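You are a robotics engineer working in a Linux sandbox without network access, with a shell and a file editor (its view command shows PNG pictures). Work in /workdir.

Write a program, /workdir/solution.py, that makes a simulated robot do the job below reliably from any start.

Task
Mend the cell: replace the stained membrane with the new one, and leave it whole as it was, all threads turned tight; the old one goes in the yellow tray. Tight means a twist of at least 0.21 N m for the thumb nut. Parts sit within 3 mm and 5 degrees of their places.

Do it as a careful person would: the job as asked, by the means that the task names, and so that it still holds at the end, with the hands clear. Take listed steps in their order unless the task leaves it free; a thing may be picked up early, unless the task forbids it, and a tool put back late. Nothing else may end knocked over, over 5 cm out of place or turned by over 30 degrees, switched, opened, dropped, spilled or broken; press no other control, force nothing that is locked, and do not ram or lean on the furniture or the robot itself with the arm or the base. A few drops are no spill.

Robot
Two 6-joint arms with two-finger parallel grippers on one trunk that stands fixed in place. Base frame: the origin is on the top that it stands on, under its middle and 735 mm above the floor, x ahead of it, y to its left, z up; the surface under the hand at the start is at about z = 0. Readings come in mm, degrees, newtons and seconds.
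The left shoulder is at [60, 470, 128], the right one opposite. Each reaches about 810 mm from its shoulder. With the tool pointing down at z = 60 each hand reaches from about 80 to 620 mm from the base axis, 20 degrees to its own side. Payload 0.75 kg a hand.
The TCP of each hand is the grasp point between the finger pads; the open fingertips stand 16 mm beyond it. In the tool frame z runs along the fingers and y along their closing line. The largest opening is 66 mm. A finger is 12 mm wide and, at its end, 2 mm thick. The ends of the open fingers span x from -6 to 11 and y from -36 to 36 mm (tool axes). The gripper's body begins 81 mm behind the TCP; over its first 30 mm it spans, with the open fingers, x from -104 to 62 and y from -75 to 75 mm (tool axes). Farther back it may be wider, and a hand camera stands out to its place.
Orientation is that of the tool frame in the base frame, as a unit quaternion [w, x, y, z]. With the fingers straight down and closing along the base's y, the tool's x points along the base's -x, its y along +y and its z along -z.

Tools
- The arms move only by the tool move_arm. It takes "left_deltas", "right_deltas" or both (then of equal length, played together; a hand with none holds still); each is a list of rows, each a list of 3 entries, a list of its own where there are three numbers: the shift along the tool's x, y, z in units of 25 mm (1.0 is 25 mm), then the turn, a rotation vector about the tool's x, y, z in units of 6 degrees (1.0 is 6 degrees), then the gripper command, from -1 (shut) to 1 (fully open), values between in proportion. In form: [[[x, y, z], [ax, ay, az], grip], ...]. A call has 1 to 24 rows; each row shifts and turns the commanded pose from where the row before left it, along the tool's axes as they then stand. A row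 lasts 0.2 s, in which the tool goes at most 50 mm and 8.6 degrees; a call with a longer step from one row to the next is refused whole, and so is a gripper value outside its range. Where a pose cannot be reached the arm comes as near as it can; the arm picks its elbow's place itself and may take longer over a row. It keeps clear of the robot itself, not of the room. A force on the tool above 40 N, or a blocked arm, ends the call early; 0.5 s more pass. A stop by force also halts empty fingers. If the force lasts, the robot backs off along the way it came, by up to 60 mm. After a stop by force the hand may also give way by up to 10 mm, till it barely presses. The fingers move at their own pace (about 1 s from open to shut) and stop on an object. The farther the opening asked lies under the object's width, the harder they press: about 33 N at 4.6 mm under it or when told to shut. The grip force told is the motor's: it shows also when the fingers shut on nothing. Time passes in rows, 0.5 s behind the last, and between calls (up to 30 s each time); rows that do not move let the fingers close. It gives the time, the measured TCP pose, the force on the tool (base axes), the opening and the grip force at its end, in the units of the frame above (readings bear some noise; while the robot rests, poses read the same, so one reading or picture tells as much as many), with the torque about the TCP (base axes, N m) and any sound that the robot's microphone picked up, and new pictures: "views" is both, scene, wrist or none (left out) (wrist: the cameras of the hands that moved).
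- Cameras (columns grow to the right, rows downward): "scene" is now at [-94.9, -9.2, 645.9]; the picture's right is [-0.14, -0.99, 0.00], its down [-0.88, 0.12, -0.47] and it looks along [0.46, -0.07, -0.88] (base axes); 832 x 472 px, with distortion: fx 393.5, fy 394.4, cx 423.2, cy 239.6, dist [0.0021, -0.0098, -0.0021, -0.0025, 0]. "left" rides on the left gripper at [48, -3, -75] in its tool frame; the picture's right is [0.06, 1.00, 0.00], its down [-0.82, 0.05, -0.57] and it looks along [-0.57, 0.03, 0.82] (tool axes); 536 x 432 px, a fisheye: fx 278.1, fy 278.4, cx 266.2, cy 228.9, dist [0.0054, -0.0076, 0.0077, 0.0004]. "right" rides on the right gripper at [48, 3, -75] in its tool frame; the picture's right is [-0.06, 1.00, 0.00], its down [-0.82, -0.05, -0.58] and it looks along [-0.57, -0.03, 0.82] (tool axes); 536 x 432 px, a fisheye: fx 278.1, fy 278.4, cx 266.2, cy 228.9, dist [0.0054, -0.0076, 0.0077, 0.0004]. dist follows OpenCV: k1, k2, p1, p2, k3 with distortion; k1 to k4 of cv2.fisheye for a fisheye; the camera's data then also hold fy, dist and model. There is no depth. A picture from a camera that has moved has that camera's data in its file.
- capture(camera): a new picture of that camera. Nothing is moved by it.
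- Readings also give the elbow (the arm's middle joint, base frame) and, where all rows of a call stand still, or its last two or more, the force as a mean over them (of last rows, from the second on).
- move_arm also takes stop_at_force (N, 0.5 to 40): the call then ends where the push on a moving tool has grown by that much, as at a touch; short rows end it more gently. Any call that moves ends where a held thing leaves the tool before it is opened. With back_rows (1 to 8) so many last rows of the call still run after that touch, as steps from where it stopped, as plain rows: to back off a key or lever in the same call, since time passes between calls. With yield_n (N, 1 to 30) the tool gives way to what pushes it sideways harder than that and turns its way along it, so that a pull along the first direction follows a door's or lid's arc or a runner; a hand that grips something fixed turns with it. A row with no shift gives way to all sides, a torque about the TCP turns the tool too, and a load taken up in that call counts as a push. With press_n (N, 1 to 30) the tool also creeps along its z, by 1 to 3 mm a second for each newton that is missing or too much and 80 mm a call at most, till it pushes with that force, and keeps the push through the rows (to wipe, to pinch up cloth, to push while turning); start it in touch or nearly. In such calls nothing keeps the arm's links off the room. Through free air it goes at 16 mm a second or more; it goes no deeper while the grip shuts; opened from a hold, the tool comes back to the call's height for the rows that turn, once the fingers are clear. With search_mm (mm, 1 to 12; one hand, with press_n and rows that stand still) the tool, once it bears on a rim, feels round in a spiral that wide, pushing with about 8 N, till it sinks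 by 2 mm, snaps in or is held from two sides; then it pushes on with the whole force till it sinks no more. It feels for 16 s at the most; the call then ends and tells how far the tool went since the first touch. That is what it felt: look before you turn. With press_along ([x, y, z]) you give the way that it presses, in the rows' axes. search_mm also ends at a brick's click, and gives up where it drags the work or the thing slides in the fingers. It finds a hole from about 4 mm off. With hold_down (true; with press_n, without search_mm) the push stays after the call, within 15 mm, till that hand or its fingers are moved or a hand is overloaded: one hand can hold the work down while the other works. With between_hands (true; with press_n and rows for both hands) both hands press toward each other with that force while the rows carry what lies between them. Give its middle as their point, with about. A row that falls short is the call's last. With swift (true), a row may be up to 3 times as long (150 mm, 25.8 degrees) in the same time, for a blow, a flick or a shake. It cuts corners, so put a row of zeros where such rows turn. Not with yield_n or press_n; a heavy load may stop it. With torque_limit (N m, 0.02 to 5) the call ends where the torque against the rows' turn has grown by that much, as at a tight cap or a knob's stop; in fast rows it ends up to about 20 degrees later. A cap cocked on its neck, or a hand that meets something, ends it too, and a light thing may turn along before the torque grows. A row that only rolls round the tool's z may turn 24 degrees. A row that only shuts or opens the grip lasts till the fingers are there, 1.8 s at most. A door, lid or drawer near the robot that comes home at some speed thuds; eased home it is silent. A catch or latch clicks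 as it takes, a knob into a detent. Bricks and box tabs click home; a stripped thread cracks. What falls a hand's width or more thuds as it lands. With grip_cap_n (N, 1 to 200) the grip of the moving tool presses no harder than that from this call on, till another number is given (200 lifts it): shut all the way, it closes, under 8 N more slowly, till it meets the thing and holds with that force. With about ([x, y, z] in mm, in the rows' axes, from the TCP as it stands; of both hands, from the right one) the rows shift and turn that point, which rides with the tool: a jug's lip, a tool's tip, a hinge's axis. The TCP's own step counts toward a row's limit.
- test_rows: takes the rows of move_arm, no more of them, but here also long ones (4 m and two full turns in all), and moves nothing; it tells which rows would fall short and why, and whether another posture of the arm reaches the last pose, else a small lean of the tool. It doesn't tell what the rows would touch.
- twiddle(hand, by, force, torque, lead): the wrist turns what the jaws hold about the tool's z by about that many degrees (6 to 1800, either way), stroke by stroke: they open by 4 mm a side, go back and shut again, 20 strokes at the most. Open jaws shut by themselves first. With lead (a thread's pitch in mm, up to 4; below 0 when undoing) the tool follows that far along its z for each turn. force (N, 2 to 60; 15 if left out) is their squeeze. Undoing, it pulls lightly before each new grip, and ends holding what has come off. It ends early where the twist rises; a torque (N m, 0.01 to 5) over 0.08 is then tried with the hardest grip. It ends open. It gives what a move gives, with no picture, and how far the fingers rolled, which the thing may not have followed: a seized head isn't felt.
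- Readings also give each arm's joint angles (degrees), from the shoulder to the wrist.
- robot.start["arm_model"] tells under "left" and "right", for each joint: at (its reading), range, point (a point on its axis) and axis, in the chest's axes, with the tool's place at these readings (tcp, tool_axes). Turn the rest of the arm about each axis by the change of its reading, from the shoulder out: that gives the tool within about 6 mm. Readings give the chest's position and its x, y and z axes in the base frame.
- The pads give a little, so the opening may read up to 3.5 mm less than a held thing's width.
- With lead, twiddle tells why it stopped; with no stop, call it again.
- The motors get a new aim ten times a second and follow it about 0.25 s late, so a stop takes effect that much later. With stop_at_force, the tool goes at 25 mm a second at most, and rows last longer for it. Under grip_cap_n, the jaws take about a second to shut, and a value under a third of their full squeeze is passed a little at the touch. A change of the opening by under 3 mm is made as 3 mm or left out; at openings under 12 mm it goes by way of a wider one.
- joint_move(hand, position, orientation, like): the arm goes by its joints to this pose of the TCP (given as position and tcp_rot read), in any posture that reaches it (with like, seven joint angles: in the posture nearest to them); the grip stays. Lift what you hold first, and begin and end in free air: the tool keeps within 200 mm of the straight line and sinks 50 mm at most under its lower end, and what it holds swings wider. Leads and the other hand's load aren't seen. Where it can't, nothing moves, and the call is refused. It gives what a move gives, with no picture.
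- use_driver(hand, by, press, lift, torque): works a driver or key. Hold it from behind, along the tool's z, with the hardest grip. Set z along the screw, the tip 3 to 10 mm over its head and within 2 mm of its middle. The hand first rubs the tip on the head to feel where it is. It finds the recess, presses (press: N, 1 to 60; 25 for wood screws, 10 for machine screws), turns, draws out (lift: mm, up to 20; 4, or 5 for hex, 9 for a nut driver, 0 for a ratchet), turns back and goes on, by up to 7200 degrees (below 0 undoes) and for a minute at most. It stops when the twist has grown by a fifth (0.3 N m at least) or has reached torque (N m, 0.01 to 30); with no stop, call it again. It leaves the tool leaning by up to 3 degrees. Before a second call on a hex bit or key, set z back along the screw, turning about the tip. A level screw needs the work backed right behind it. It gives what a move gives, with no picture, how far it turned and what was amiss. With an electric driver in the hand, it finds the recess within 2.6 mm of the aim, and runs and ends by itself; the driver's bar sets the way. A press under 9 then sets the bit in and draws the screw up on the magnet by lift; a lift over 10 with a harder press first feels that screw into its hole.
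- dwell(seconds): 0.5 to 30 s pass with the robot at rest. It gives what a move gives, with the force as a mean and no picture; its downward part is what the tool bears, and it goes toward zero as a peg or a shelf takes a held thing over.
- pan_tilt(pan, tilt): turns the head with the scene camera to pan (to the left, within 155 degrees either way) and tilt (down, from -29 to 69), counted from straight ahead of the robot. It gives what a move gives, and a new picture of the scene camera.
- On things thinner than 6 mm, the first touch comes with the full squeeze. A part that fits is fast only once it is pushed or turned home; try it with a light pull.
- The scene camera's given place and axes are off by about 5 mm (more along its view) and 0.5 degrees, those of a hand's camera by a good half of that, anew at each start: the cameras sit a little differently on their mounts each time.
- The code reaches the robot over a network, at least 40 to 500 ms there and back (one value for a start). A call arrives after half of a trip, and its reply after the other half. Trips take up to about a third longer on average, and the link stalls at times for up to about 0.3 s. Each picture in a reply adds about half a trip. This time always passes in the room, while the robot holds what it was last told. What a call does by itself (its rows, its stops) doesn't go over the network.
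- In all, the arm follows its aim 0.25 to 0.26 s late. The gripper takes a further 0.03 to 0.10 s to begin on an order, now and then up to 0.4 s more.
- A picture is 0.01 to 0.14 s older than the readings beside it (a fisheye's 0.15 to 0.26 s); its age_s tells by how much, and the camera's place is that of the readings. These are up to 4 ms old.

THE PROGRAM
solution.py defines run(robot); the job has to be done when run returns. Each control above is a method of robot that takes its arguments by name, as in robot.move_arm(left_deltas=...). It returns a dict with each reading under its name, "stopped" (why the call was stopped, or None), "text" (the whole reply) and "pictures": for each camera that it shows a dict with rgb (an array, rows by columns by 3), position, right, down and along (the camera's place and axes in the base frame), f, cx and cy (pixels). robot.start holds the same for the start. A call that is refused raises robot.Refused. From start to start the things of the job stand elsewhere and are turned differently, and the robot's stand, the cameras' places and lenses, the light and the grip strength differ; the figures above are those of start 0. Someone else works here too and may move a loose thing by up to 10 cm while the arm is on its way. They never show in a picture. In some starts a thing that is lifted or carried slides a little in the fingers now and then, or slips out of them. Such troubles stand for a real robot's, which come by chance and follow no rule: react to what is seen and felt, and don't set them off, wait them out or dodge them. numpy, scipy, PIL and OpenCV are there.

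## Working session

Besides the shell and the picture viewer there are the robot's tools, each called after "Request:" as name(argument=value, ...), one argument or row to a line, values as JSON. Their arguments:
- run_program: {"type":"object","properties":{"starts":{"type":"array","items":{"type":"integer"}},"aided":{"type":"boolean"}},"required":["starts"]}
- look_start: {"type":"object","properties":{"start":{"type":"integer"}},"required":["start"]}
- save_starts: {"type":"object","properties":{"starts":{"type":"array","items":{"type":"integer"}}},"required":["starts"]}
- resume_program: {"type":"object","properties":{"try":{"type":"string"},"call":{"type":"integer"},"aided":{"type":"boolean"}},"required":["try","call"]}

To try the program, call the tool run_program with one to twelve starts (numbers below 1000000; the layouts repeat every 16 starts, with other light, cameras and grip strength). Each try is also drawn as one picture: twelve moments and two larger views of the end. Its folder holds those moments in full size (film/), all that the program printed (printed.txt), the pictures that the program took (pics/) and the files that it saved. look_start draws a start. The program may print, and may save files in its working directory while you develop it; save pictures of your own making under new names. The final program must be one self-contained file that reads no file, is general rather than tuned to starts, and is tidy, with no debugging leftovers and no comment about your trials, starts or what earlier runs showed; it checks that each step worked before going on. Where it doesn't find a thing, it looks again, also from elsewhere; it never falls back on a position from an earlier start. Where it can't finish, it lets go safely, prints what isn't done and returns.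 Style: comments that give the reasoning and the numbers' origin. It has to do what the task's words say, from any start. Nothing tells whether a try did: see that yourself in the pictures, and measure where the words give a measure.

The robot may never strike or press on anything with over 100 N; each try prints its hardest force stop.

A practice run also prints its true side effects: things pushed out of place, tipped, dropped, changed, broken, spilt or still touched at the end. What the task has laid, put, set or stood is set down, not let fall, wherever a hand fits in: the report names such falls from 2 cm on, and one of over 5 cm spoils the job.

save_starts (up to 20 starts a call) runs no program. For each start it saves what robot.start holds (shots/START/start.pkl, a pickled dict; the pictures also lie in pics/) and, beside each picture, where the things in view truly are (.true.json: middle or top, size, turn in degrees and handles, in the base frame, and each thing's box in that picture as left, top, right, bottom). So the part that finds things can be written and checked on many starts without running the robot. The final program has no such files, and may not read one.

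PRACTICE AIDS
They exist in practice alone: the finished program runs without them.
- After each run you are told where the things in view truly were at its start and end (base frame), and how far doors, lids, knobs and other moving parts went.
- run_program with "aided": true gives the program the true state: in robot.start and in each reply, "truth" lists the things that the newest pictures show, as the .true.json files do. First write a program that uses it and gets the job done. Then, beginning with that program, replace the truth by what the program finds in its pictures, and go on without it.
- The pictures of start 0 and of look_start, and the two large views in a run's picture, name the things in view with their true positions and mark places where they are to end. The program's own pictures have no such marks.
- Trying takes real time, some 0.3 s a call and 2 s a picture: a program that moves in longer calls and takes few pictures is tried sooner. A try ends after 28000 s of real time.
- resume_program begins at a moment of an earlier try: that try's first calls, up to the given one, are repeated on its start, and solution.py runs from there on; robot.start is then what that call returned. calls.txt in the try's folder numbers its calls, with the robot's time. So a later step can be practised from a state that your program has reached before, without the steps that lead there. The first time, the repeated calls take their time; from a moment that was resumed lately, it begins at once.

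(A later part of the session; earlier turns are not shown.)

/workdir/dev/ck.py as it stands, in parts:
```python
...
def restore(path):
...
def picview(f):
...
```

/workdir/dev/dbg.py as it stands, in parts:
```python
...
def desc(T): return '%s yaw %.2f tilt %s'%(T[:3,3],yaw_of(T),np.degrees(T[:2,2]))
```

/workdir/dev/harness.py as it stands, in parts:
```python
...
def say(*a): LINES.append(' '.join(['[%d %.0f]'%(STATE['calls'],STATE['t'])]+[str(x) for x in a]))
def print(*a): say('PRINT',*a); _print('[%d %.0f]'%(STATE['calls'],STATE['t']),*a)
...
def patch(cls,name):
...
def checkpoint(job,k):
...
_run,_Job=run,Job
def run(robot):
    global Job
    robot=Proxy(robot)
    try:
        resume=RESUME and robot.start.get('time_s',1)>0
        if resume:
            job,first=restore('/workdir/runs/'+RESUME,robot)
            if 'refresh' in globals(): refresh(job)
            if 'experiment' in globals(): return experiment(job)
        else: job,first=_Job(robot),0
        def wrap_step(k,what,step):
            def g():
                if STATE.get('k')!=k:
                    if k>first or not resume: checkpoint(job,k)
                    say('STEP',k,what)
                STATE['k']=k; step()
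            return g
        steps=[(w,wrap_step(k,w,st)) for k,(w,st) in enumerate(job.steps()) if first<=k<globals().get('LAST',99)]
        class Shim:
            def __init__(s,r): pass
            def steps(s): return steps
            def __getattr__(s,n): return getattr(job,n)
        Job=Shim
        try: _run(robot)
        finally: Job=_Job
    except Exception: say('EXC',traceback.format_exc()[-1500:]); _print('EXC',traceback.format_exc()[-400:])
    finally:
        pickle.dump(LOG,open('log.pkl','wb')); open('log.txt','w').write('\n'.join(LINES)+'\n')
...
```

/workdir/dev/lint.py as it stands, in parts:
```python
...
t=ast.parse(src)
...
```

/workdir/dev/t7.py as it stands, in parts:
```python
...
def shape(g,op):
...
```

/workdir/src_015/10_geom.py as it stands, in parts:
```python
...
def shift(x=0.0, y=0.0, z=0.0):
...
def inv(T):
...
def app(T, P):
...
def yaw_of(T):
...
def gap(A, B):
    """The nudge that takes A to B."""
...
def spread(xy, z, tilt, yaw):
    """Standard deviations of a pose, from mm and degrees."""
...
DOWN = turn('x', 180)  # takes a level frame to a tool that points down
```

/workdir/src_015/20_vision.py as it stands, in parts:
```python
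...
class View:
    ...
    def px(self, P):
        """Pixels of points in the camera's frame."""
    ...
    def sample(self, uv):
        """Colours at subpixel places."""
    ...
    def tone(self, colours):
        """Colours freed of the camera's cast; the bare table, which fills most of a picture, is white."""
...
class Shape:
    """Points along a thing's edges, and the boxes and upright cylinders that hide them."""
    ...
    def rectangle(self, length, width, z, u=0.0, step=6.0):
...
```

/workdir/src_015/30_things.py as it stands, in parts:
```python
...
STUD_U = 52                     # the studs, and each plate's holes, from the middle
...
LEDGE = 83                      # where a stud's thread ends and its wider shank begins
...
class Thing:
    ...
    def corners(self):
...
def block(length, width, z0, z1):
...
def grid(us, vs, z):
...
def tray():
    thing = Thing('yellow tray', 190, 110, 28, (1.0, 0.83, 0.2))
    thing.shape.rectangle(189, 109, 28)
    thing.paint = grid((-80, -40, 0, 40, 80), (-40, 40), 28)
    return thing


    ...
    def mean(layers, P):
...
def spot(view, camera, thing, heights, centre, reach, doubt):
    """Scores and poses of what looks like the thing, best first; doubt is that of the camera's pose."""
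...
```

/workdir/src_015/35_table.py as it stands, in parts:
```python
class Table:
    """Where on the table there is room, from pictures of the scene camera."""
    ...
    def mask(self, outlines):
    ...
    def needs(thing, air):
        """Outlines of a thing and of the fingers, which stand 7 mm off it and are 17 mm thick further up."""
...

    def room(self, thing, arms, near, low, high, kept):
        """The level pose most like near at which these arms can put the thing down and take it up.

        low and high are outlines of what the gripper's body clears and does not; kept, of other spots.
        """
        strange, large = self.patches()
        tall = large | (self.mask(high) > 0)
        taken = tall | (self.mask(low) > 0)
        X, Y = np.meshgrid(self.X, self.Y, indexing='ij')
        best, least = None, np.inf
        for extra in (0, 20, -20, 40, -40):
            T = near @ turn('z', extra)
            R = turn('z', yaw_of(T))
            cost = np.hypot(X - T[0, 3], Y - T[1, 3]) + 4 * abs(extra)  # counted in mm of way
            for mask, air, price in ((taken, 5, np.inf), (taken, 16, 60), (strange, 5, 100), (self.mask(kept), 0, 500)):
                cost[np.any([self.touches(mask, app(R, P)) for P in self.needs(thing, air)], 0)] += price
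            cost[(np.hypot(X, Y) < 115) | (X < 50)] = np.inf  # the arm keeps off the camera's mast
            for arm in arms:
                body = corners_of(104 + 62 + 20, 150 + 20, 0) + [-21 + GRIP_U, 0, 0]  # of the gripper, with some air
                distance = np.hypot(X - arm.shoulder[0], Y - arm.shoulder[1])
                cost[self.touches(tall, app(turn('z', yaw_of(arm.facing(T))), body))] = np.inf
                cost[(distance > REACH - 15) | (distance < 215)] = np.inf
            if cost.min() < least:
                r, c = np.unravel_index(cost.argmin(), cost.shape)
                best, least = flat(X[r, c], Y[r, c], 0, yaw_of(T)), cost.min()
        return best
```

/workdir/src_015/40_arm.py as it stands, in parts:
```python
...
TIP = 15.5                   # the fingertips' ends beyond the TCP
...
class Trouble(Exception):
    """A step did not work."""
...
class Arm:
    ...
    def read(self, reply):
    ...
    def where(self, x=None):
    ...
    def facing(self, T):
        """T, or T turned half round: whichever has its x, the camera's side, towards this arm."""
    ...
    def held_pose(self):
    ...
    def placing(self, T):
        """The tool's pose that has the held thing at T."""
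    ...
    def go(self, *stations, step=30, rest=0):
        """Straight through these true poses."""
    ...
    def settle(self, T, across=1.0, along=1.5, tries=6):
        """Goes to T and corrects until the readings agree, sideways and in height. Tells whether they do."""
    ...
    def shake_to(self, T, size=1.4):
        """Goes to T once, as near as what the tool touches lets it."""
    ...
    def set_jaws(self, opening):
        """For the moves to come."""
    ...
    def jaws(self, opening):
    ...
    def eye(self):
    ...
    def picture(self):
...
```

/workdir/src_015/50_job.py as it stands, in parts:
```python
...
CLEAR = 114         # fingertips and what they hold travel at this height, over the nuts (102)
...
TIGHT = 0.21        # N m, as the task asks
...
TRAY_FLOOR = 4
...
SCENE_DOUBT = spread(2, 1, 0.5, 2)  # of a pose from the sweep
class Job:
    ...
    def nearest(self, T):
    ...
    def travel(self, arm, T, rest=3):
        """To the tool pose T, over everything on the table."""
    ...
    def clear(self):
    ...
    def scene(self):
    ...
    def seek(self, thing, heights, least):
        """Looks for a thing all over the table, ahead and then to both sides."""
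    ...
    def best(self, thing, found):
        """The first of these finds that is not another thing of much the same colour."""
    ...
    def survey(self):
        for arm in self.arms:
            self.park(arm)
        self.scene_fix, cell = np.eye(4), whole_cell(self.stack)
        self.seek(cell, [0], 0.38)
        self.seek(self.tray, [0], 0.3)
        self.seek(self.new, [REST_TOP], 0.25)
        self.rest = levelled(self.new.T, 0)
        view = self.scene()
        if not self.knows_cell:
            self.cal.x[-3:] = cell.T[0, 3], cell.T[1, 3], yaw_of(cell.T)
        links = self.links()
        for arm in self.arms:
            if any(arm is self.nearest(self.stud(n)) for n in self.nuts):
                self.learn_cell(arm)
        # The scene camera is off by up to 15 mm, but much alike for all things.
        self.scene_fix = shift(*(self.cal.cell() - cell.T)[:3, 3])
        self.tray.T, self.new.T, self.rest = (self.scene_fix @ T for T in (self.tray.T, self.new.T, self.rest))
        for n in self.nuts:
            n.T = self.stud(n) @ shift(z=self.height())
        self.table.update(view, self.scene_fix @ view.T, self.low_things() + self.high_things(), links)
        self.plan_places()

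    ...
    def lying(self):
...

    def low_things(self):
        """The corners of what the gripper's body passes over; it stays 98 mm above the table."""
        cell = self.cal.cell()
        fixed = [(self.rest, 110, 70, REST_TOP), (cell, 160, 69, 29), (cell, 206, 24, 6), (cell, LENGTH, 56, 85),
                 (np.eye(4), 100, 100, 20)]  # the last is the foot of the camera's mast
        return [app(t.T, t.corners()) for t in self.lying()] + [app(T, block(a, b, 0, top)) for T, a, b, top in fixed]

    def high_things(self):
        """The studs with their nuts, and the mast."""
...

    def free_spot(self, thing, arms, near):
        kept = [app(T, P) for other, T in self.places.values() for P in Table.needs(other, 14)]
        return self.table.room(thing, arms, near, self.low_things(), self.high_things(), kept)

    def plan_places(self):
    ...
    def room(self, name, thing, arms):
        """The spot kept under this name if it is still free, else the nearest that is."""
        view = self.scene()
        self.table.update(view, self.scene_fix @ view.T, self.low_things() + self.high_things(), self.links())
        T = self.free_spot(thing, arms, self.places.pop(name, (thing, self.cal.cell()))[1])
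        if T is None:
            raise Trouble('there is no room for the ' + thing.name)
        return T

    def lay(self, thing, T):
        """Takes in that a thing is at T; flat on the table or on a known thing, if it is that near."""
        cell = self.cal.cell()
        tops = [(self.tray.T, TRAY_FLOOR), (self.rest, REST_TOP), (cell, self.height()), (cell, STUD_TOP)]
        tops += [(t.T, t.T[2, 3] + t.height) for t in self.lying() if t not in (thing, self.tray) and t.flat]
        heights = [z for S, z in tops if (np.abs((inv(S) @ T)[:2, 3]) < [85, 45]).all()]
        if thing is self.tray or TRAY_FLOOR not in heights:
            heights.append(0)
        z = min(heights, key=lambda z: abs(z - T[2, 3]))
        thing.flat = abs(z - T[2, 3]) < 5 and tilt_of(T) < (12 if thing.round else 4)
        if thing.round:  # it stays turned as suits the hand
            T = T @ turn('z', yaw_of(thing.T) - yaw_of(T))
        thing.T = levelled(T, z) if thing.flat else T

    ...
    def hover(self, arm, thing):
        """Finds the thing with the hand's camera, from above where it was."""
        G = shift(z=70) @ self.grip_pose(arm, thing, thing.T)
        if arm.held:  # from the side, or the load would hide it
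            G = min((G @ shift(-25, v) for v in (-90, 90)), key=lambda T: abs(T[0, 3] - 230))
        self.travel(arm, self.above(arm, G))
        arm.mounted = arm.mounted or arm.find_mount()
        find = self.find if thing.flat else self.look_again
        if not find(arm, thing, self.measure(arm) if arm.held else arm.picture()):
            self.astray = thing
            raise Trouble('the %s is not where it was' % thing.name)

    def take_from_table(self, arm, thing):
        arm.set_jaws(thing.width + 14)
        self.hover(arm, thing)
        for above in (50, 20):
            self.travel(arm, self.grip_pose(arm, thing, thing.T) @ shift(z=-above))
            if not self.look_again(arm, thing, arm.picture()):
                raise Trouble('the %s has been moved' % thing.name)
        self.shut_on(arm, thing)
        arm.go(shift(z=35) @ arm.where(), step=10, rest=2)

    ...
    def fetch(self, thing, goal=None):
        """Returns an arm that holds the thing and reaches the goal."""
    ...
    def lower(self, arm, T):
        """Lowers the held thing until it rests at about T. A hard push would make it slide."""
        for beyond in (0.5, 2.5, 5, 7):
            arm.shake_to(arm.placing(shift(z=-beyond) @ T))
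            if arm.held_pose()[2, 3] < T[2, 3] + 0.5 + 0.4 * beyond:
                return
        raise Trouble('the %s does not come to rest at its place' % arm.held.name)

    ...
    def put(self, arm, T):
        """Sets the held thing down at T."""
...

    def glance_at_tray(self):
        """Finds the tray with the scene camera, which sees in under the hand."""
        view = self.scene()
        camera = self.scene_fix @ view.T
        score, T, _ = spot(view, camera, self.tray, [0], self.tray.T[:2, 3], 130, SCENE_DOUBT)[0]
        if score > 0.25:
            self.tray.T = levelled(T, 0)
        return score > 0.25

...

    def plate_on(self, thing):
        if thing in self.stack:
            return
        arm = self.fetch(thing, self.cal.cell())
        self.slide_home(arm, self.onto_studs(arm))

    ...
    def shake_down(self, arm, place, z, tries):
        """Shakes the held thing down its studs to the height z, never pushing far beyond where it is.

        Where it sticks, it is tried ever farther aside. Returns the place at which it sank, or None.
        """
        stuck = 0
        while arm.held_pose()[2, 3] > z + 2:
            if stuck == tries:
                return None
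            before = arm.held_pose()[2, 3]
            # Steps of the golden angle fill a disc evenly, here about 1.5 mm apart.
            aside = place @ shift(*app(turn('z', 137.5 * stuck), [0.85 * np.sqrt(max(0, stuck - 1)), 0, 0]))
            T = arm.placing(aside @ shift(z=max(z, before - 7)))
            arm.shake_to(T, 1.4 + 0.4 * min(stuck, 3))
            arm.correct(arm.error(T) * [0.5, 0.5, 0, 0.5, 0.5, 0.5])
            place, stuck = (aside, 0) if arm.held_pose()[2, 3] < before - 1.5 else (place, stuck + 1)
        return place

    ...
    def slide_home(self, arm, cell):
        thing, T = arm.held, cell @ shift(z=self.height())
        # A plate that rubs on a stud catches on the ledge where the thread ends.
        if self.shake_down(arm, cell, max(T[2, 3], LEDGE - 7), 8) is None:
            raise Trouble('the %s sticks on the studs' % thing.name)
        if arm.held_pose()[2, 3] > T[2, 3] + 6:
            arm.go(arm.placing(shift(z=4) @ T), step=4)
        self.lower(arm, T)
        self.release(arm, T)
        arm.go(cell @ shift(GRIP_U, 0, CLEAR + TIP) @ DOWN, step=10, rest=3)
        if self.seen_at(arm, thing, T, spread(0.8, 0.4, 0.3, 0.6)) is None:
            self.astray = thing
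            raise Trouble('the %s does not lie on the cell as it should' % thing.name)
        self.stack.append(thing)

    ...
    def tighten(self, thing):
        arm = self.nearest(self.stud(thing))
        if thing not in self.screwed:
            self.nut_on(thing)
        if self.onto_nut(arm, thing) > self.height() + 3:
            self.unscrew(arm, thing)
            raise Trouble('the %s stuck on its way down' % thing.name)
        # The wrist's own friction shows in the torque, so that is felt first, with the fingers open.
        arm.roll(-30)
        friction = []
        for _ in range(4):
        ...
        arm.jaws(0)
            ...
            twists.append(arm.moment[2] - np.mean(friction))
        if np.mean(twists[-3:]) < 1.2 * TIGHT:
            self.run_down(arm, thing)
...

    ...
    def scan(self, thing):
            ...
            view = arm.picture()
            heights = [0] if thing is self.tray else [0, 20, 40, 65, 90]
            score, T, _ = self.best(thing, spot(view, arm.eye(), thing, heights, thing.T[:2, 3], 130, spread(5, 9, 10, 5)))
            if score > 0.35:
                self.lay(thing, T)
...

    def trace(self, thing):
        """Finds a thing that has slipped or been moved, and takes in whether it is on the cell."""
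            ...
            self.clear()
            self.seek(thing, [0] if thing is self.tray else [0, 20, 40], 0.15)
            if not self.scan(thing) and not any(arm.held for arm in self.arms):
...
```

View /workdir/pics/m.png

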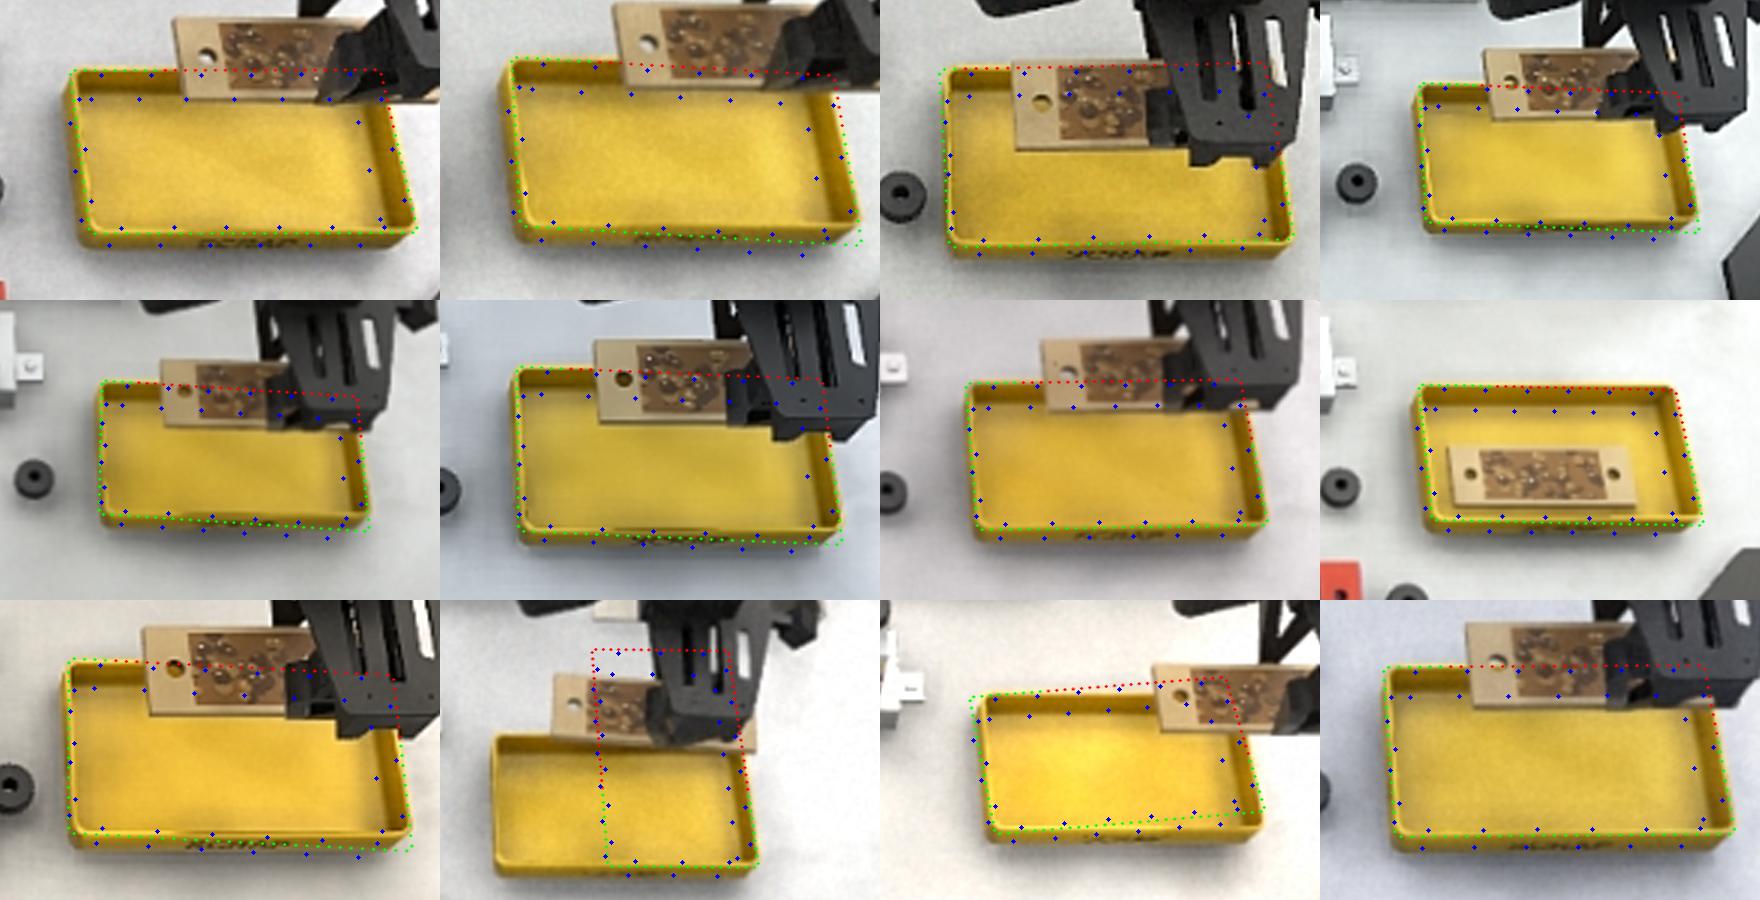

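```bash
cd /workdir; cat > dev/t32.py <<'E'
exec(open('dev/ck.py').read())
for s in (0,2,3,5,6,7,8,10,11,12,13,14):
    job=restore('015_start%d/ck_7.pkl'%s)
    fs=sorted(glob.glob('runs/015_start%d/pics/*_scene.png'%s)); v=picview(fs[4]); C=inv(job.scene_fix@v.T)@job.tray.T
    out=[]
    for a,b,z in ((182,102,28),(176,96,2)):
        rim=Shape(); rim.rectangle(a,b,z,step=30); t=v.tone(v.sample(v.px(app(C,rim.P)))); out.append('%s %s'%(np.median(t,0),t.std(0)))
    print(s,*out,job.tray.tone)
E
python3 dev/t32.py; ls shots | tr '\n' ' '; cat dev/build.sh; ls dev
```

```text
0 [ 0.19 -0.97 -0.08] [0.05 0.3  0.04] [ 0.17 -0.68 -0.1 ] [0.01 0.1  0.04] [ 0.17 -1.13 -0.03]
2 [ 0.18 -0.92 -0.07] [0.04 0.17 0.04] [ 0.17 -0.74 -0.1 ] [0.01 0.09 0.04] [ 0.17 -1.13 -0.03]
3 [ 0.19 -1.1  -0.08] [0.06 0.34 0.05] [ 0.17 -0.8  -0.06] [0.01 0.09 0.04] [ 0.17 -1.13 -0.03]
5 [ 0.18 -0.84 -0.06] [0.03 0.13 0.04] [ 0.17 -0.77 -0.08] [0.01 0.06 0.03] [ 0.17 -1.13 -0.03]
6 [ 0.18 -0.89 -0.07] [0.04 0.15 0.04] [ 0.18 -0.74 -0.06] [0.01 0.04 0.04] [ 0.17 -1.13 -0.03]
7 [ 0.21 -1.09 -0.08] [0.04 0.31 0.05] [ 0.17 -0.77 -0.07] [0.01 0.08 0.04] [ 0.17 -1.13 -0.03]
8 [ 0.19 -0.84 -0.08] [0.04 0.15 0.04] [ 0.17 -0.74 -0.07] [0.01 0.07 0.03] [ 0.17 -1.13 -0.03]
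10 [ 0.18 -0.91 -0.06] [0.06 0.24 0.04] [ 0.17 -0.68 -0.08] [0.01 0.08 0.05] [ 0.17 -1.13 -0.03]
11 [ 0.18 -0.9  -0.07] [0.06 0.25 0.04] [ 0.18 -0.82 -0.08] [0.01 0.09 0.03] [ 0.17 -1.13 -0.03]
12 [ 0.19 -0.95 -0.08] [0.06 0.23 0.05] [ 0.17 -0.76 -0.06] [0.01 0.06 0.04] [ 0.17 -1.13 -0.03]
13 [ 0.17 -0.81 -0.07] [0.06 0.11 0.03] [ 0.16 -0.76 -0.07] [0.02 0.07 0.04] [ 0.17 -1.13 -0.03]
14 [ 0.18 -0.94 -0.09] [0.04 0.22 0.04] [ 0.16 -0.7  -0.08] [0.01 0.06 0.04] [ 0.17 -1.13 -0.03]
0 1 10 11 12 13 14 15 2 3 4 5 6 7 8 9 #!/bin/bash
# usage: build.sh [resume ck path or -] [extra files]
cd /workdir; r=${1:--}; shift
{ cat src/*.py dev/dbg.py; if [ "$r" = - ]; then echo "RESUME=None"; else echo "RESUME='$r'"; fi; cat dev/harness.py "$@"; } > solution.py
python3 -c "exec(open('solution.py').read())" && echo built
ba.py
base0.py
build.sh
cal0.pkl
cal15.pkl
cal5.pkl
ck.py
dbg.py
fsets.pkl
harness.py
job_collect.py
kin0.py
lib.py
lint.py
mont.py
rect.py
t1.py
t10.py
t11.py
t12.py
t13.py
t14.py
t15.py
t16.py
t17.py
t18.py
t19.py
t2.py
t20.py
t21.py
t22.py
t23.py
t24.py
t25.py
t26.py
t3.py
t30.py
t31.py
t32.py
t4.py
t5.py
t6.py
t7.py
t8.py
t9.py
tw.py
vis0.py
x1.py
```

```bash
cd /workdir; python3 - <<'E'
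import re
def sub(f,a,b,n=1):
    s=open(f).read(); assert s.count(a)>=1,(f,a); assert n==0 or s.count(a)==n,(f,a,s.count(a)); open(f,'w').write(s.replace(a,b))
T='src/30_things.py'; J='src/50_job.py'; B='src/35_table.py'
sub(T,'''(1.0, 0.83, 0.2))
    thing.shape.rectangle(189, 109, 28)
    thing.paint = grid((-80, -40, 0, 40, 80), (-40, 40), 28)
''','''(0.83, 0.68, 0.21))
    thing.shape.rectangle(189, 109, 28)
    # Just inside its rim and its foot, so that a fit to the wrong edge has some of them on the table.
    walls = Shape()
    walls.rectangle(182, 102, 28, step=30)
    walls.rectangle(178, 98, 2, step=30)
    thing.paint = walls.P
''')
sub(B,'def room(self, thing, arms, near, low, high, kept):','def room(self, thing, arms, near, low, high, kept, fussy):')
sub(B,'''kept, of other spots.
        """''','''kept, of other spots.
        Unless fussy, it takes a spot that is just large enough.
        """''')
sub(B,'''            for mask, air, price in ((taken, 5, np.inf), (taken, 16, 60), (strange, 5, 100), (self.mask(kept), 0, 500)):
''','''            for mask, air, price in prices:
''')
sub(B,'''        X, Y = np.meshgrid(self.X, self.Y, indexing='ij')
        best, least''','''        prices = [(taken, 5, np.inf)] + fussy * [(taken, 16, 60), (strange, 5, 100), (self.mask(kept), 0, 500)]
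        X, Y = np.meshgrid(self.X, self.Y, indexing='ij')
        best, least''')
sub(J,'''    def low_things(self):''','''    def low_things(self, but=None):''')
sub(J,'''        return [app(t.T, t.corners()) for t in self.lying()] + [app(T, block(a, b, 0, top)) for T, a, b, top in fixed]
''','''        loose = [app(t.T, t.corners()) for t in self.lying() if t is not but]
        return loose + [app(T, block(a, b, 0, top)) for T, a, b, top in fixed]
''')
sub(J,'''    def free_spot(self, thing, arms, near):
        kept = [app(T, P) for other, T in self.places.values() for P in Table.needs(other, 14)]
        return self.table.room(thing, arms, near, self.low_things(), self.high_things(), kept)
''','''    def free_spot(self, thing, arms, near, fussy=True):
        kept = [app(T, P) for other, T in self.places.values() if other is not thing for P in Table.needs(other, 14)]
        return self.table.room(thing, arms, near, self.low_things(thing), self.high_things(), kept, fussy)
''')
sub(J,'''            raise Trouble('there is no room for the ' + thing.name)
        return T
''','''            raise Trouble('there is no room for the ' + thing.name)
        self.places[name] = thing, T
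        return T
''')
sub(J,"if thing is self.tray or TRAY_FLOOR not in heights:","if TRAY_FLOOR not in heights:")
sub(J,'''    def take_from_table(self, arm, thing):
        arm.set_jaws(thing.width + 14)
        self.hover(arm, thing)
''','''    def cramped(self, arm, thing):
        """Whether a thing that has come to lie elsewhere than it was put leaves no room for the hand."""
        if thing.T[2, 3] != 0 or any(np.hypot(*gap(T, thing.T)[:2]) < 8 for _, T in self.places.values()):
            return False
        T = self.free_spot(thing, [arm], thing.T, fussy=False)
        return T is not None and np.abs(gap(T, thing.T) * [1, 1, 1, 0, 0, 30]).max() > 3

    def drag(self, arm, thing, T):
        """Draws the thing to T with the fingertips pressed on its top, on either side of its hole."""
        arm.set_jaws(14 if thing.round else 24)
        G = arm.facing(thing.T) @ shift(0 if thing.round else STUD_U, 0, thing.height + TIP) @ DOWN
        self.travel(arm, shift(z=15) @ G)
        arm.settle(shift(z=6) @ G, across=2, along=2, tries=3)
        G = shift(z=-6) @ G  # which presses with about 6 N
        arm.go(G, T @ inv(thing.T) @ G, step=4, rest=3)
        arm.go(shift(z=30) @ arm.where(), step=8)
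        thing.T = T

    def take_from_table(self, arm, thing):
        self.hover(arm, thing)
        if self.cramped(arm, thing):
            self.drag(arm, thing, self.free_spot(thing, [arm], thing.T))
            self.hover(arm, thing)
''')
sub(J,'''        if arm.held:  # from the side, or the load would hide it
            G = min((G @ shift(-25, v) for v in (-90, 90)), key=lambda T: abs(T[0, 3] - 230))
''','''        if arm.held:  # from the side, or the load would hide it
            G = min((G @ shift(-25, v) for v in (-90, 90)), key=lambda T: abs(T[0, 3] - 230))
        else:
            arm.set_jaws(min(thing.width + 14, 66))
''')
sub(J,'''        for beyond in (0.5, 2.5, 5, 7):
            arm.shake_to(arm.placing(shift(z=-beyond) @ T))
            if arm.held_pose()[2, 3] < T[2, 3] + 0.5 + 0.4 * beyond:
''','''        for beyond in (1, 3.5, 6):
            arm.shake_to(arm.placing(shift(z=-beyond) @ T))
            if arm.held_pose()[2, 3] < T[2, 3] + 0.7 + 0.65 * beyond:  # the height may be read 3 mm off
''')
a=open(J).read(); i=a.index("    def glance_at_tray"); j=a.index("    def plate_on")
a=a[:i]+'''    def find_tray(self):
        self.clear()
        self.seek(self.tray, [0], 0.3)

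    def in_tray(self):
        place = app(inv(self.tray.T), self.old.T[:3, 3]) if self.old in self.lying() else np.inf
        return self.old.flat and (np.abs(place) < [70, 45, 14]).all()

    def scrap(self):
        if self.in_tray():
            self.find_tray()
            self.hover(self.nearest(self.old.T), self.old)
        if self.in_tray():
            return
        arm = self.fetch(self.old, self.tray.T)
        self.travel(arm, arm.placing(arm.facing(self.tray.T) @ shift(z=CLEAR)))
        # The scene camera sees in under the hand whether the tray is still there.
        view = self.scene()
        score, T, _ = spot(view, self.scene_fix @ view.T, self.tray, [0], self.tray.T[:2, 3], 130, SCENE_DOUBT)[0]
        if score < 0.2 or np.hypot(*gap(self.tray.T, T)[:2]) > 10 or abs(T[:3, 0] @ self.tray.T[:3, 1]) > 0.15:
            self.find_tray()
        self.put(arm, self.tray.T @ shift(z=TRAY_FLOOR))

'''+a[j:]
open(J,'w').write(a)
sub(J,"shift(z=max(z, before - 7)))","shift(z=max(z - 3, before - 7)))")
sub(J,"max(T[2, 3], LEDGE - 7), 8)","LEDGE - 5, 8)")
sub(J,"if np.mean(twists[-3:]) < 1.2 * TIGHT:","if np.mean(twists[-2:]) < 1.25 * TIGHT:")
sub(J,'''            heights = [0] if thing is self.tray else [0, 20, 40, 65, 90]
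            score, T, _ = self.best(thing, spot(view, arm.eye(), thing, heights, thing.T[:2, 3], 130, spread(5, 9, 10, 5)))
''','''            found = spot(view, arm.eye(), thing, [0, 20, 40, 65, 90], thing.T[:2, 3], 130, spread(5, 9, 10, 5))
            score, T, _ = self.best(thing, found)
''')
sub(J,"self.seek(thing, [0] if thing is self.tray else [0, 20, 40], 0.15)","self.seek(thing, [0, 20, 40], 0.15)")
sub(J,'''        self.seek(self.tray, [0], 0.3)
        self.seek(self.new''','''        self.find_tray()
        self.seek(self.new''')
E
python3 dev/lint.py; cat > dev/t31.py <<'E'
exec(open('dev/ck.py').read())
import re
for s in (0,2,3,5,6,7,8,10,11,12,13,14):
    job=restore('015_start%d/ck_7.pkl'%s)
    fs=sorted(glob.glob('runs/015_start%d/pics/*_scene.png'%s))
    true=[float(x) for x in re.findall(r'spot yellow.*true \[(.*?), (.*?)\]',open('runs/015_start%d/log.txt'%s).read())[0]]
    out=[]; t=tray()
    for f,c,reach in ((fs[4],(200,0),420),(fs[-1] if s!=0 else fs[-2],job.tray.T[:2,3],130)):
        v=picview(f); cam=job.scene_fix@v.T
        r=spot(v,cam,t,[0],c,reach,SCENE_DOUBT)
        far=max([x[0] for x in r if np.linalg.norm(x[1][:2,3]-r[0][1][:2,3])>10],default=0); far2=max([x[0] for x in r if np.linalg.norm(x[1][:2,3]-r[0][1][:2,3])>100],default=0)
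        out.append('%.2f(%.2f,%.2f) %s %.0f'%(r[0][0],far,far2,(r[0][1][:2,3]-true).round(0),yaw_of(r[0][1])%180))
    print(s,(job.tray.T[:2,3]-true).round(0),' | '.join(out))
E
python3 dev/t31.py
```

```text
undefined set()
unused defs {'ray', 'wrap', 'like'} unused attrs {'force', 'limits', 'reply'} unused names {'PER_ARM', 'TIP_X', 'MOST_TRIM'}
unknown attrs set()
long lines [960, 1020, 1075]
0 [-3.  1.] 0.59(0.32,0.00) [-2.  1.] 90 | 0.43(0.21,0.00) [-3.  1.] 90
2 [-4.  2.] 0.59(0.41,0.00) [-3.  1.] 90 | 0.32(0.25,0.00) [-6.  2.] 89
3 [-0. -1.] 0.55(0.34,0.00) [-0. -1.] 90 | 0.33(0.25,0.00) [ 0. -2.] 90
5 [2. 2.] 0.70(0.50,0.00) [2. 2.] 91 | 0.45(0.29,0.00) [3. 2.] 91
6 [-1.  2.] 0.68(0.51,0.00) [-1.  2.] 90 | 0.31(0.26,0.00) [-1.  2.] 90
7 [-0. -2.] 0.59(0.44,0.00) [-0. -2.] 90 | 0.35(0.26,0.00) [ 1. -1.] 91
8 [-2. -1.] 0.67(0.51,0.00) [-3. -1.] 90 | 0.47(0.31,0.00) [-3. -1.] 90
10 [4. 0.] 0.66(0.46,0.00) [4. 0.] 90 | 0.65(0.45,0.00) [5. 1.] 90
11 [0. 3.] 0.59(0.45,0.00) [0. 3.] 90 | 0.39(0.26,0.00) [0. 3.] 90
12 [11.  3.] 0.71(0.56,0.00) [11.  3.] 90 | 0.50(0.31,0.00) [11.  2.] 90
13 [2. 1.] 0.63(0.43,0.00) [1. 1.] 90 | 0.59(0.42,0.00) [7. 3.] 90
14 [1. 0.] 0.61(0.42,0.00) [1. 0.] 90 | 0.28(0.25,0.00) [-4.  1.] 86
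```

```bash
cd /workdir; cat > dev/x2.py <<'E'
LAST=9
def refresh(job):
    t=tray(); job.tray.paint,job.tray.tone=t.paint,t.tone
@patch(_Job,'drag')
def _(f,s,arm,thing,T):
    say('  drag',thing.name,desc(thing.T),'->',desc(T)); STATE['all']=True
    try: f(s,arm,thing,T)
    finally: STATE['all']=False
@patch(Arm,'play')
def _(f,s,poses,**k):
    r=f(s,poses,**k)
    if STATE.get('all'): say('    play',len(poses),desc(s.where()),'F',s.force,'open',s.opening)
    return r
E
dev/build.sh 015_start0/ck_8.pkl dev/x2.py
```

```text
built
```

Request:
resume_program(
  try="015_start0",
  call=256,
  aided=true,
)

```text
start 0: the program ran to its end; ended at 749 s after 71 calls; force stops 0; side effects: none; picture: runs/016_start0/film.png
truly, at the start (base frame, mm): new membrane middle [153.0, 152.0, 21.0], turned -56.0 degrees; seal frame middle [310.0, -65.0, 51.0], turned -90.0 degrees; feed spacer middle [310.0, -65.0, 57.0], turned -90.0 degrees; cover block middle [310.0, -65.0, 69.0], turned -90.0 degrees; clamp plate middle [310.0, -65.0, 81.0], turned -90.0 degrees; thumb nut middle [310.0, -13.0, 93.0], turned -90.0 degrees; thumb nut middle [310.0, -117.0, 93.0], turned -90.0 degrees; stained membrane middle [310.0, -65.0, 45.0], turned -90.0 degrees; yellow tray inside top [230.0, -300.0, 4.0], turned -90.0 degrees; cell leaflet middle [488.0, -63.0, 133.0], turned -89.0 degrees; tray middle [230.0, -300.0, 14.0], turned -90.0 degrees; membrane rest middle [153.0, 152.0, 9.0], turned -56.0 degrees; model leaflet middle [620.0, -391.0, 133.0], turned 0.0 degrees; oxygen stem middle [382.0, -600.0, 53.0], turned 90.0 degrees; oxygen stem middle [318.0, -600.0, 53.0], turned 90.0 degrees; oxygen stem middle [445.0, -600.0, 53.0], turned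 90.0 degrees
truly, at the end (base frame, mm): new membrane middle [310.0, -66.0, 45.0], turned -90.0 degrees; seal frame middle [118.0, -85.0, 34.0], turned -91.0 degrees; feed spacer middle [116.0, -84.0, 28.0], turned -90.0 degrees; cover block middle [120.0, -87.0, 16.0], turned -91.0 degrees; clamp plate middle [120.0, -90.0, 4.0], turned -90.0 degrees; thumb nut middle [211.0, 46.0, 9.0], turned -86.0 degrees; thumb nut middle [211.0, -147.0, 9.0], turned -85.0 degrees; stained membrane middle [208.0, -297.0, 7.0], turned -90.0 degrees; yellow tray inside top [223.0, -299.0, 4.0], turned -90.0 degrees; cell leaflet middle [488.0, -63.0, 133.0], turned -89.0 degrees; tray middle [223.0, -299.0, 14.0], turned -90.0 degrees; membrane rest middle [153.0, 152.0, 9.0], turned -56.0 degrees; desiccant pot middle [300.0, 470.0, 10.0], turned 175.0 degrees; brown sample box right front ear middle [456.0, 414.0, 2.0], turned to -0.0 degrees (shut 90.0, open 0.0); powder tin middle [300.0, 590.0, 10.0], turned -170.0 degrees; brown sample box inner wall middle [403.0, 520.0, 2.0], turned to 0.0 degrees (shut 90.0, open 0.0)
truly, parts that move: brown sample box right front ear turns from 90 (shut) to 0 (open) degrees: -0 at the start, -0 to -0 on the way, -0 at the end; brown sample box inner wall turns from 90 (shut) to 0 (open) degrees: 0 at the start, 0 to 0 on the way, 0 at the end
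[287 647] Trouble while trying to put on the new membrane: the new membrane has been moved.
[327 748] The cell is mended.
```

```bash
cd /workdir; cut -c1-175 runs/016_start0/log.txt | sed -n '12,60p'
```

```text
[277 624]   settle False 3 err [-0.1 -1.2  2.9] [-0.3 -0.   0.2] trim [-0.5 -0.9  5.3] [-0.7  0.1  0.2]
[278 627]   lower 1 [-0.8 -0.4  0.6] [0.1 0.3 0.3] F [ 0.7 -5.9 -1.8]
[280 630]   jaws 58 -> 57.8 0.1 at [208.4 -47.1  18.7] F [ 1.8 -6.9 -1.3] Mz 0.07
[282 632]   look thing OK q 0.92 n 88 chi 1 [-0.2  0.4 -1.6] [ 0.2  0.3 -0.1] [208.2 -51.   -0. ]
[285 642]   spot new membrane 0.73 (0.15) [209.8 -48.3   0. ] yaw 88.7 z 0 true [211.0, -49.0] z0.0 yaw -91.0 tilt 0
[285 642]   look thing OK q 0.89 n 88 chi 0 [ 0.1 -0.   0.1] [ 0.  -0.1 -0. ] [209.8 -48.2   0.1]
[287 647]   look thing FAIL q 0.15 n 88 chi 22 [-8.8 -4.9  0. ] [-0. -0. -5.] 
[287 647] PRINT Trouble while trying to put on the new membrane: the new membrane has been moved.
[287 647] RECOVER after 
[288 649]   jaws 66 -> 65.8 0.0 at [207.3 -54.4  61. ] F [-0.1 -0.5  2.8] Mz -0.07
[291 654]   spot new membrane 0.77 (0.12) [238.6 -59.4  -0.1] yaw 88.8 z 0 true [239.0, -60.0] z0.0 yaw -91.0 tilt 0
[291 654]   look thing OK q 0.92 n 110 chi 0 [0.  0.  0.1] [-0.  -0.1 -0. ] [238.6 -59.3   0.1]
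[291 654]   drag new membrane [238.57 -59.31   0.  ] yaw 88.73 tilt [0. 0.] -> [206. -58.   0.] yaw 88.73 tilt [0. 0.]
[292 661]     play 11 [ 235.91 -115.48   32.07] yaw -91.26 tilt [-0.14 -0.83] F [0.8 1.1 3.2] open 23.8
[293 665]     play 12 [ 236.14 -113.24   25.47] yaw -91.25 tilt [-0.15 -0.83] F [ 0.7  0.8 -0.7] open 23.8
[294 668]     play 12 [ 236.46 -111.61   26.24] yaw -91.08 tilt [-0.08  0.06] F [ 0.8  2.2 -2.1] open 23.8
[294 668]   settle True 2 err [1.  0.3 1.3] [-0.1 -0.1 -0.2] trim [-0.3  2.8  2.6] [ 0.7  0.1 -0.4]
[295 672]     play 18 [ 209.13 -107.64   23.08] yaw -91.60 tilt [0.93 1.64] F [5.4 5.5 5.1] open 23.5
[296 674]     play 6 [ 207.56 -106.15   54.86] yaw -91.27 tilt [0.92 1.92] F [-0.1 -1.  -4.8] open 23.8
[298 677]   spot new membrane 0.76 (0.15) [207.3 -59.8   0.2] yaw 88.1 z 0 true [208.0, -61.0] z0.0 yaw -92.0 tilt 0
[298 677]   look thing OK q 0.90 n 88 chi 0 [ 0.1 -0.   0.1] [ 0.  -0.1 -0. ] [207.3 -59.7   0.1]
[300 682]   look thing OK q 0.91 n 88 chi 0 [-0.2  0.2  0.1] [ 0. -0.  0.] [207.1 -59.9   0.1]
[302 684]   look thing OK q 0.89 n 88 chi 0 [0.3 0.3 0.2] [ 0. -0. -0.] [206.8 -59.6   0.2]
[304 690]   settle True 1 err [ 0.7 -0.8  0.3] [ 0.1  0.3 -0.3] trim [-0.3  2.8  2.6] [ 0.7  0.1 -0.4]
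[305 692]   jaws 0 -> 46.8 33.3 at [205.9 -61.2  16.7] F [-0.2  1.2  1.7] Mz -0.02
[307 694]   measure new membrane OK q 0.77 m 0.00 [ 0.1  0.3 -0. ] [-0.3 -0.1 -0.4] at [207.1 -59.3  35.3] true [208.0, -61.0] z35.0 yaw -92.0 tilt 0
[309 698]   measure new membrane OK q 0.73 m 0.00 [ 0.1  0.  -0.2] [ 0.4  0.1 -0. ] at [306.1 -62.4 114.2] true [307.0, -64.0] z114.0 yaw -90.0 tilt 0
[311 706]   settle True 2 err [ 0.8 -0.5  0.5] [ 0.3 -0.1 -0. ] trim [1.9 1.2 5.1] [ 0.8  0.  -0.5]
[312 706]   measure new membrane OK q 0.73 m 0.00 [0. 0. 0.] [-0.1 -0.  -0. ] at [308.4 -62.8 102. ] true [309.0, -64.0] z101.0 yaw -90.0 tilt 1
[312 706]   look cell OK q 0.98 n 20 chi 0 [-0.3  0.2 -0. ] [-0. -0. -0.] [308.9 -63.6  -0. ]
[316 720]   settle False 4 err [-1.1  0.9  0.6] [0.1 0.1 0. ] trim [1.5 0.2 6.6] [ 1.1 -0.1 -0.7]
[317 723]     play 12 held [-0.7 -0.1 95. ] [ 0.1  0.4 -0.1] F [-2.1 -1.6 -0.7] M [ 0.06 -0.1  -0.01]
[318 727]     play 12 held [-0.1 -0.3 90.2] [-0.   0.1 -0.1] F [1.7 3.  0. ] M [ 0.03  0.08 -0.03]
[318 727]   shake 88.5 [0. 0.]
[319 730]     play 12 held [ 0.3 -0.3 83.3] [-0.  -0.2 -0.1] F [0.9 2.2 0.1] M [-0.1   0.09  0.01]
[320 733]     play 12 held [ 0.3 -0.4 77.5] [-0.   0.1  0.1] F [ 2.2  2.5 -0.1] M [-0.01  0.06 -0.02]
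[320 733]   shake 78 [0. 0.]
[323 743]   lower 2 [-0.2  0.7  0.7] [ 0.2  0.2 -0. ] F [-0.3 -1.7 -0.4]
[325 745]   jaws 58 -> 57.8 0.0 at [308.2 -66.3  60. ] F [-2.8 -4.7 -1.7] Mz 0.02
[327 748]   look thing OK q 0.68 n 88 chi 1 [0.6 0.1 0.5] [-0.  0.  0.] [309.  -64.1  42.5]
[327 748] PRINT The cell is mended.
```

```bash
cd /workdir; python3 - <<'E'
s=open('dev/harness.py').read()
s=s.replace("        else: job,first=_Job(robot),0\n","        else:\n            job,first=_Job(robot),0\n            if 'experiment' in globals(): return experiment(job)\n")
open('dev/harness.py','w').write(s)
E
cat > dev/x3.py <<'E'
def experiment(job):
    job.survey()
    for n,hs in zip(job.nuts,((20,35,35,60,60,60),(114,114,80,80))):
        arm=job.fetch(n); T=arm.facing(job.room(n.name,n,[arm]))
        for h in hs:
            job.travel(arm,arm.placing(shift(z=h)@T)); arm.jaws(36); arm.held=None
            job.travel(arm,shift(z=120)@T@shift(20)@DOWN); arm.picture()
            c=[t for t in STATE['truth'] if t['name']=='thumb nut' and t['centre'][2]<40 and np.linalg.norm(np.array(t['centre'][:2])-T[:2,3])<70]
            _print('drop',h,[(np.round(np.array(t['centre'])-T[:3,3]).tolist(),t['tilt']) for t in c]); checkpoint(job,'%s_%d'%(n.name[0],STATE['calls']))
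            if not c or min(t['tilt'] for t in c)>5: break
            n.T=T; job.trace(n); arm=job.fetch(n)
        else: job.put(arm,T)
E
dev/build.sh - dev/x3.py
```

```text
built
```

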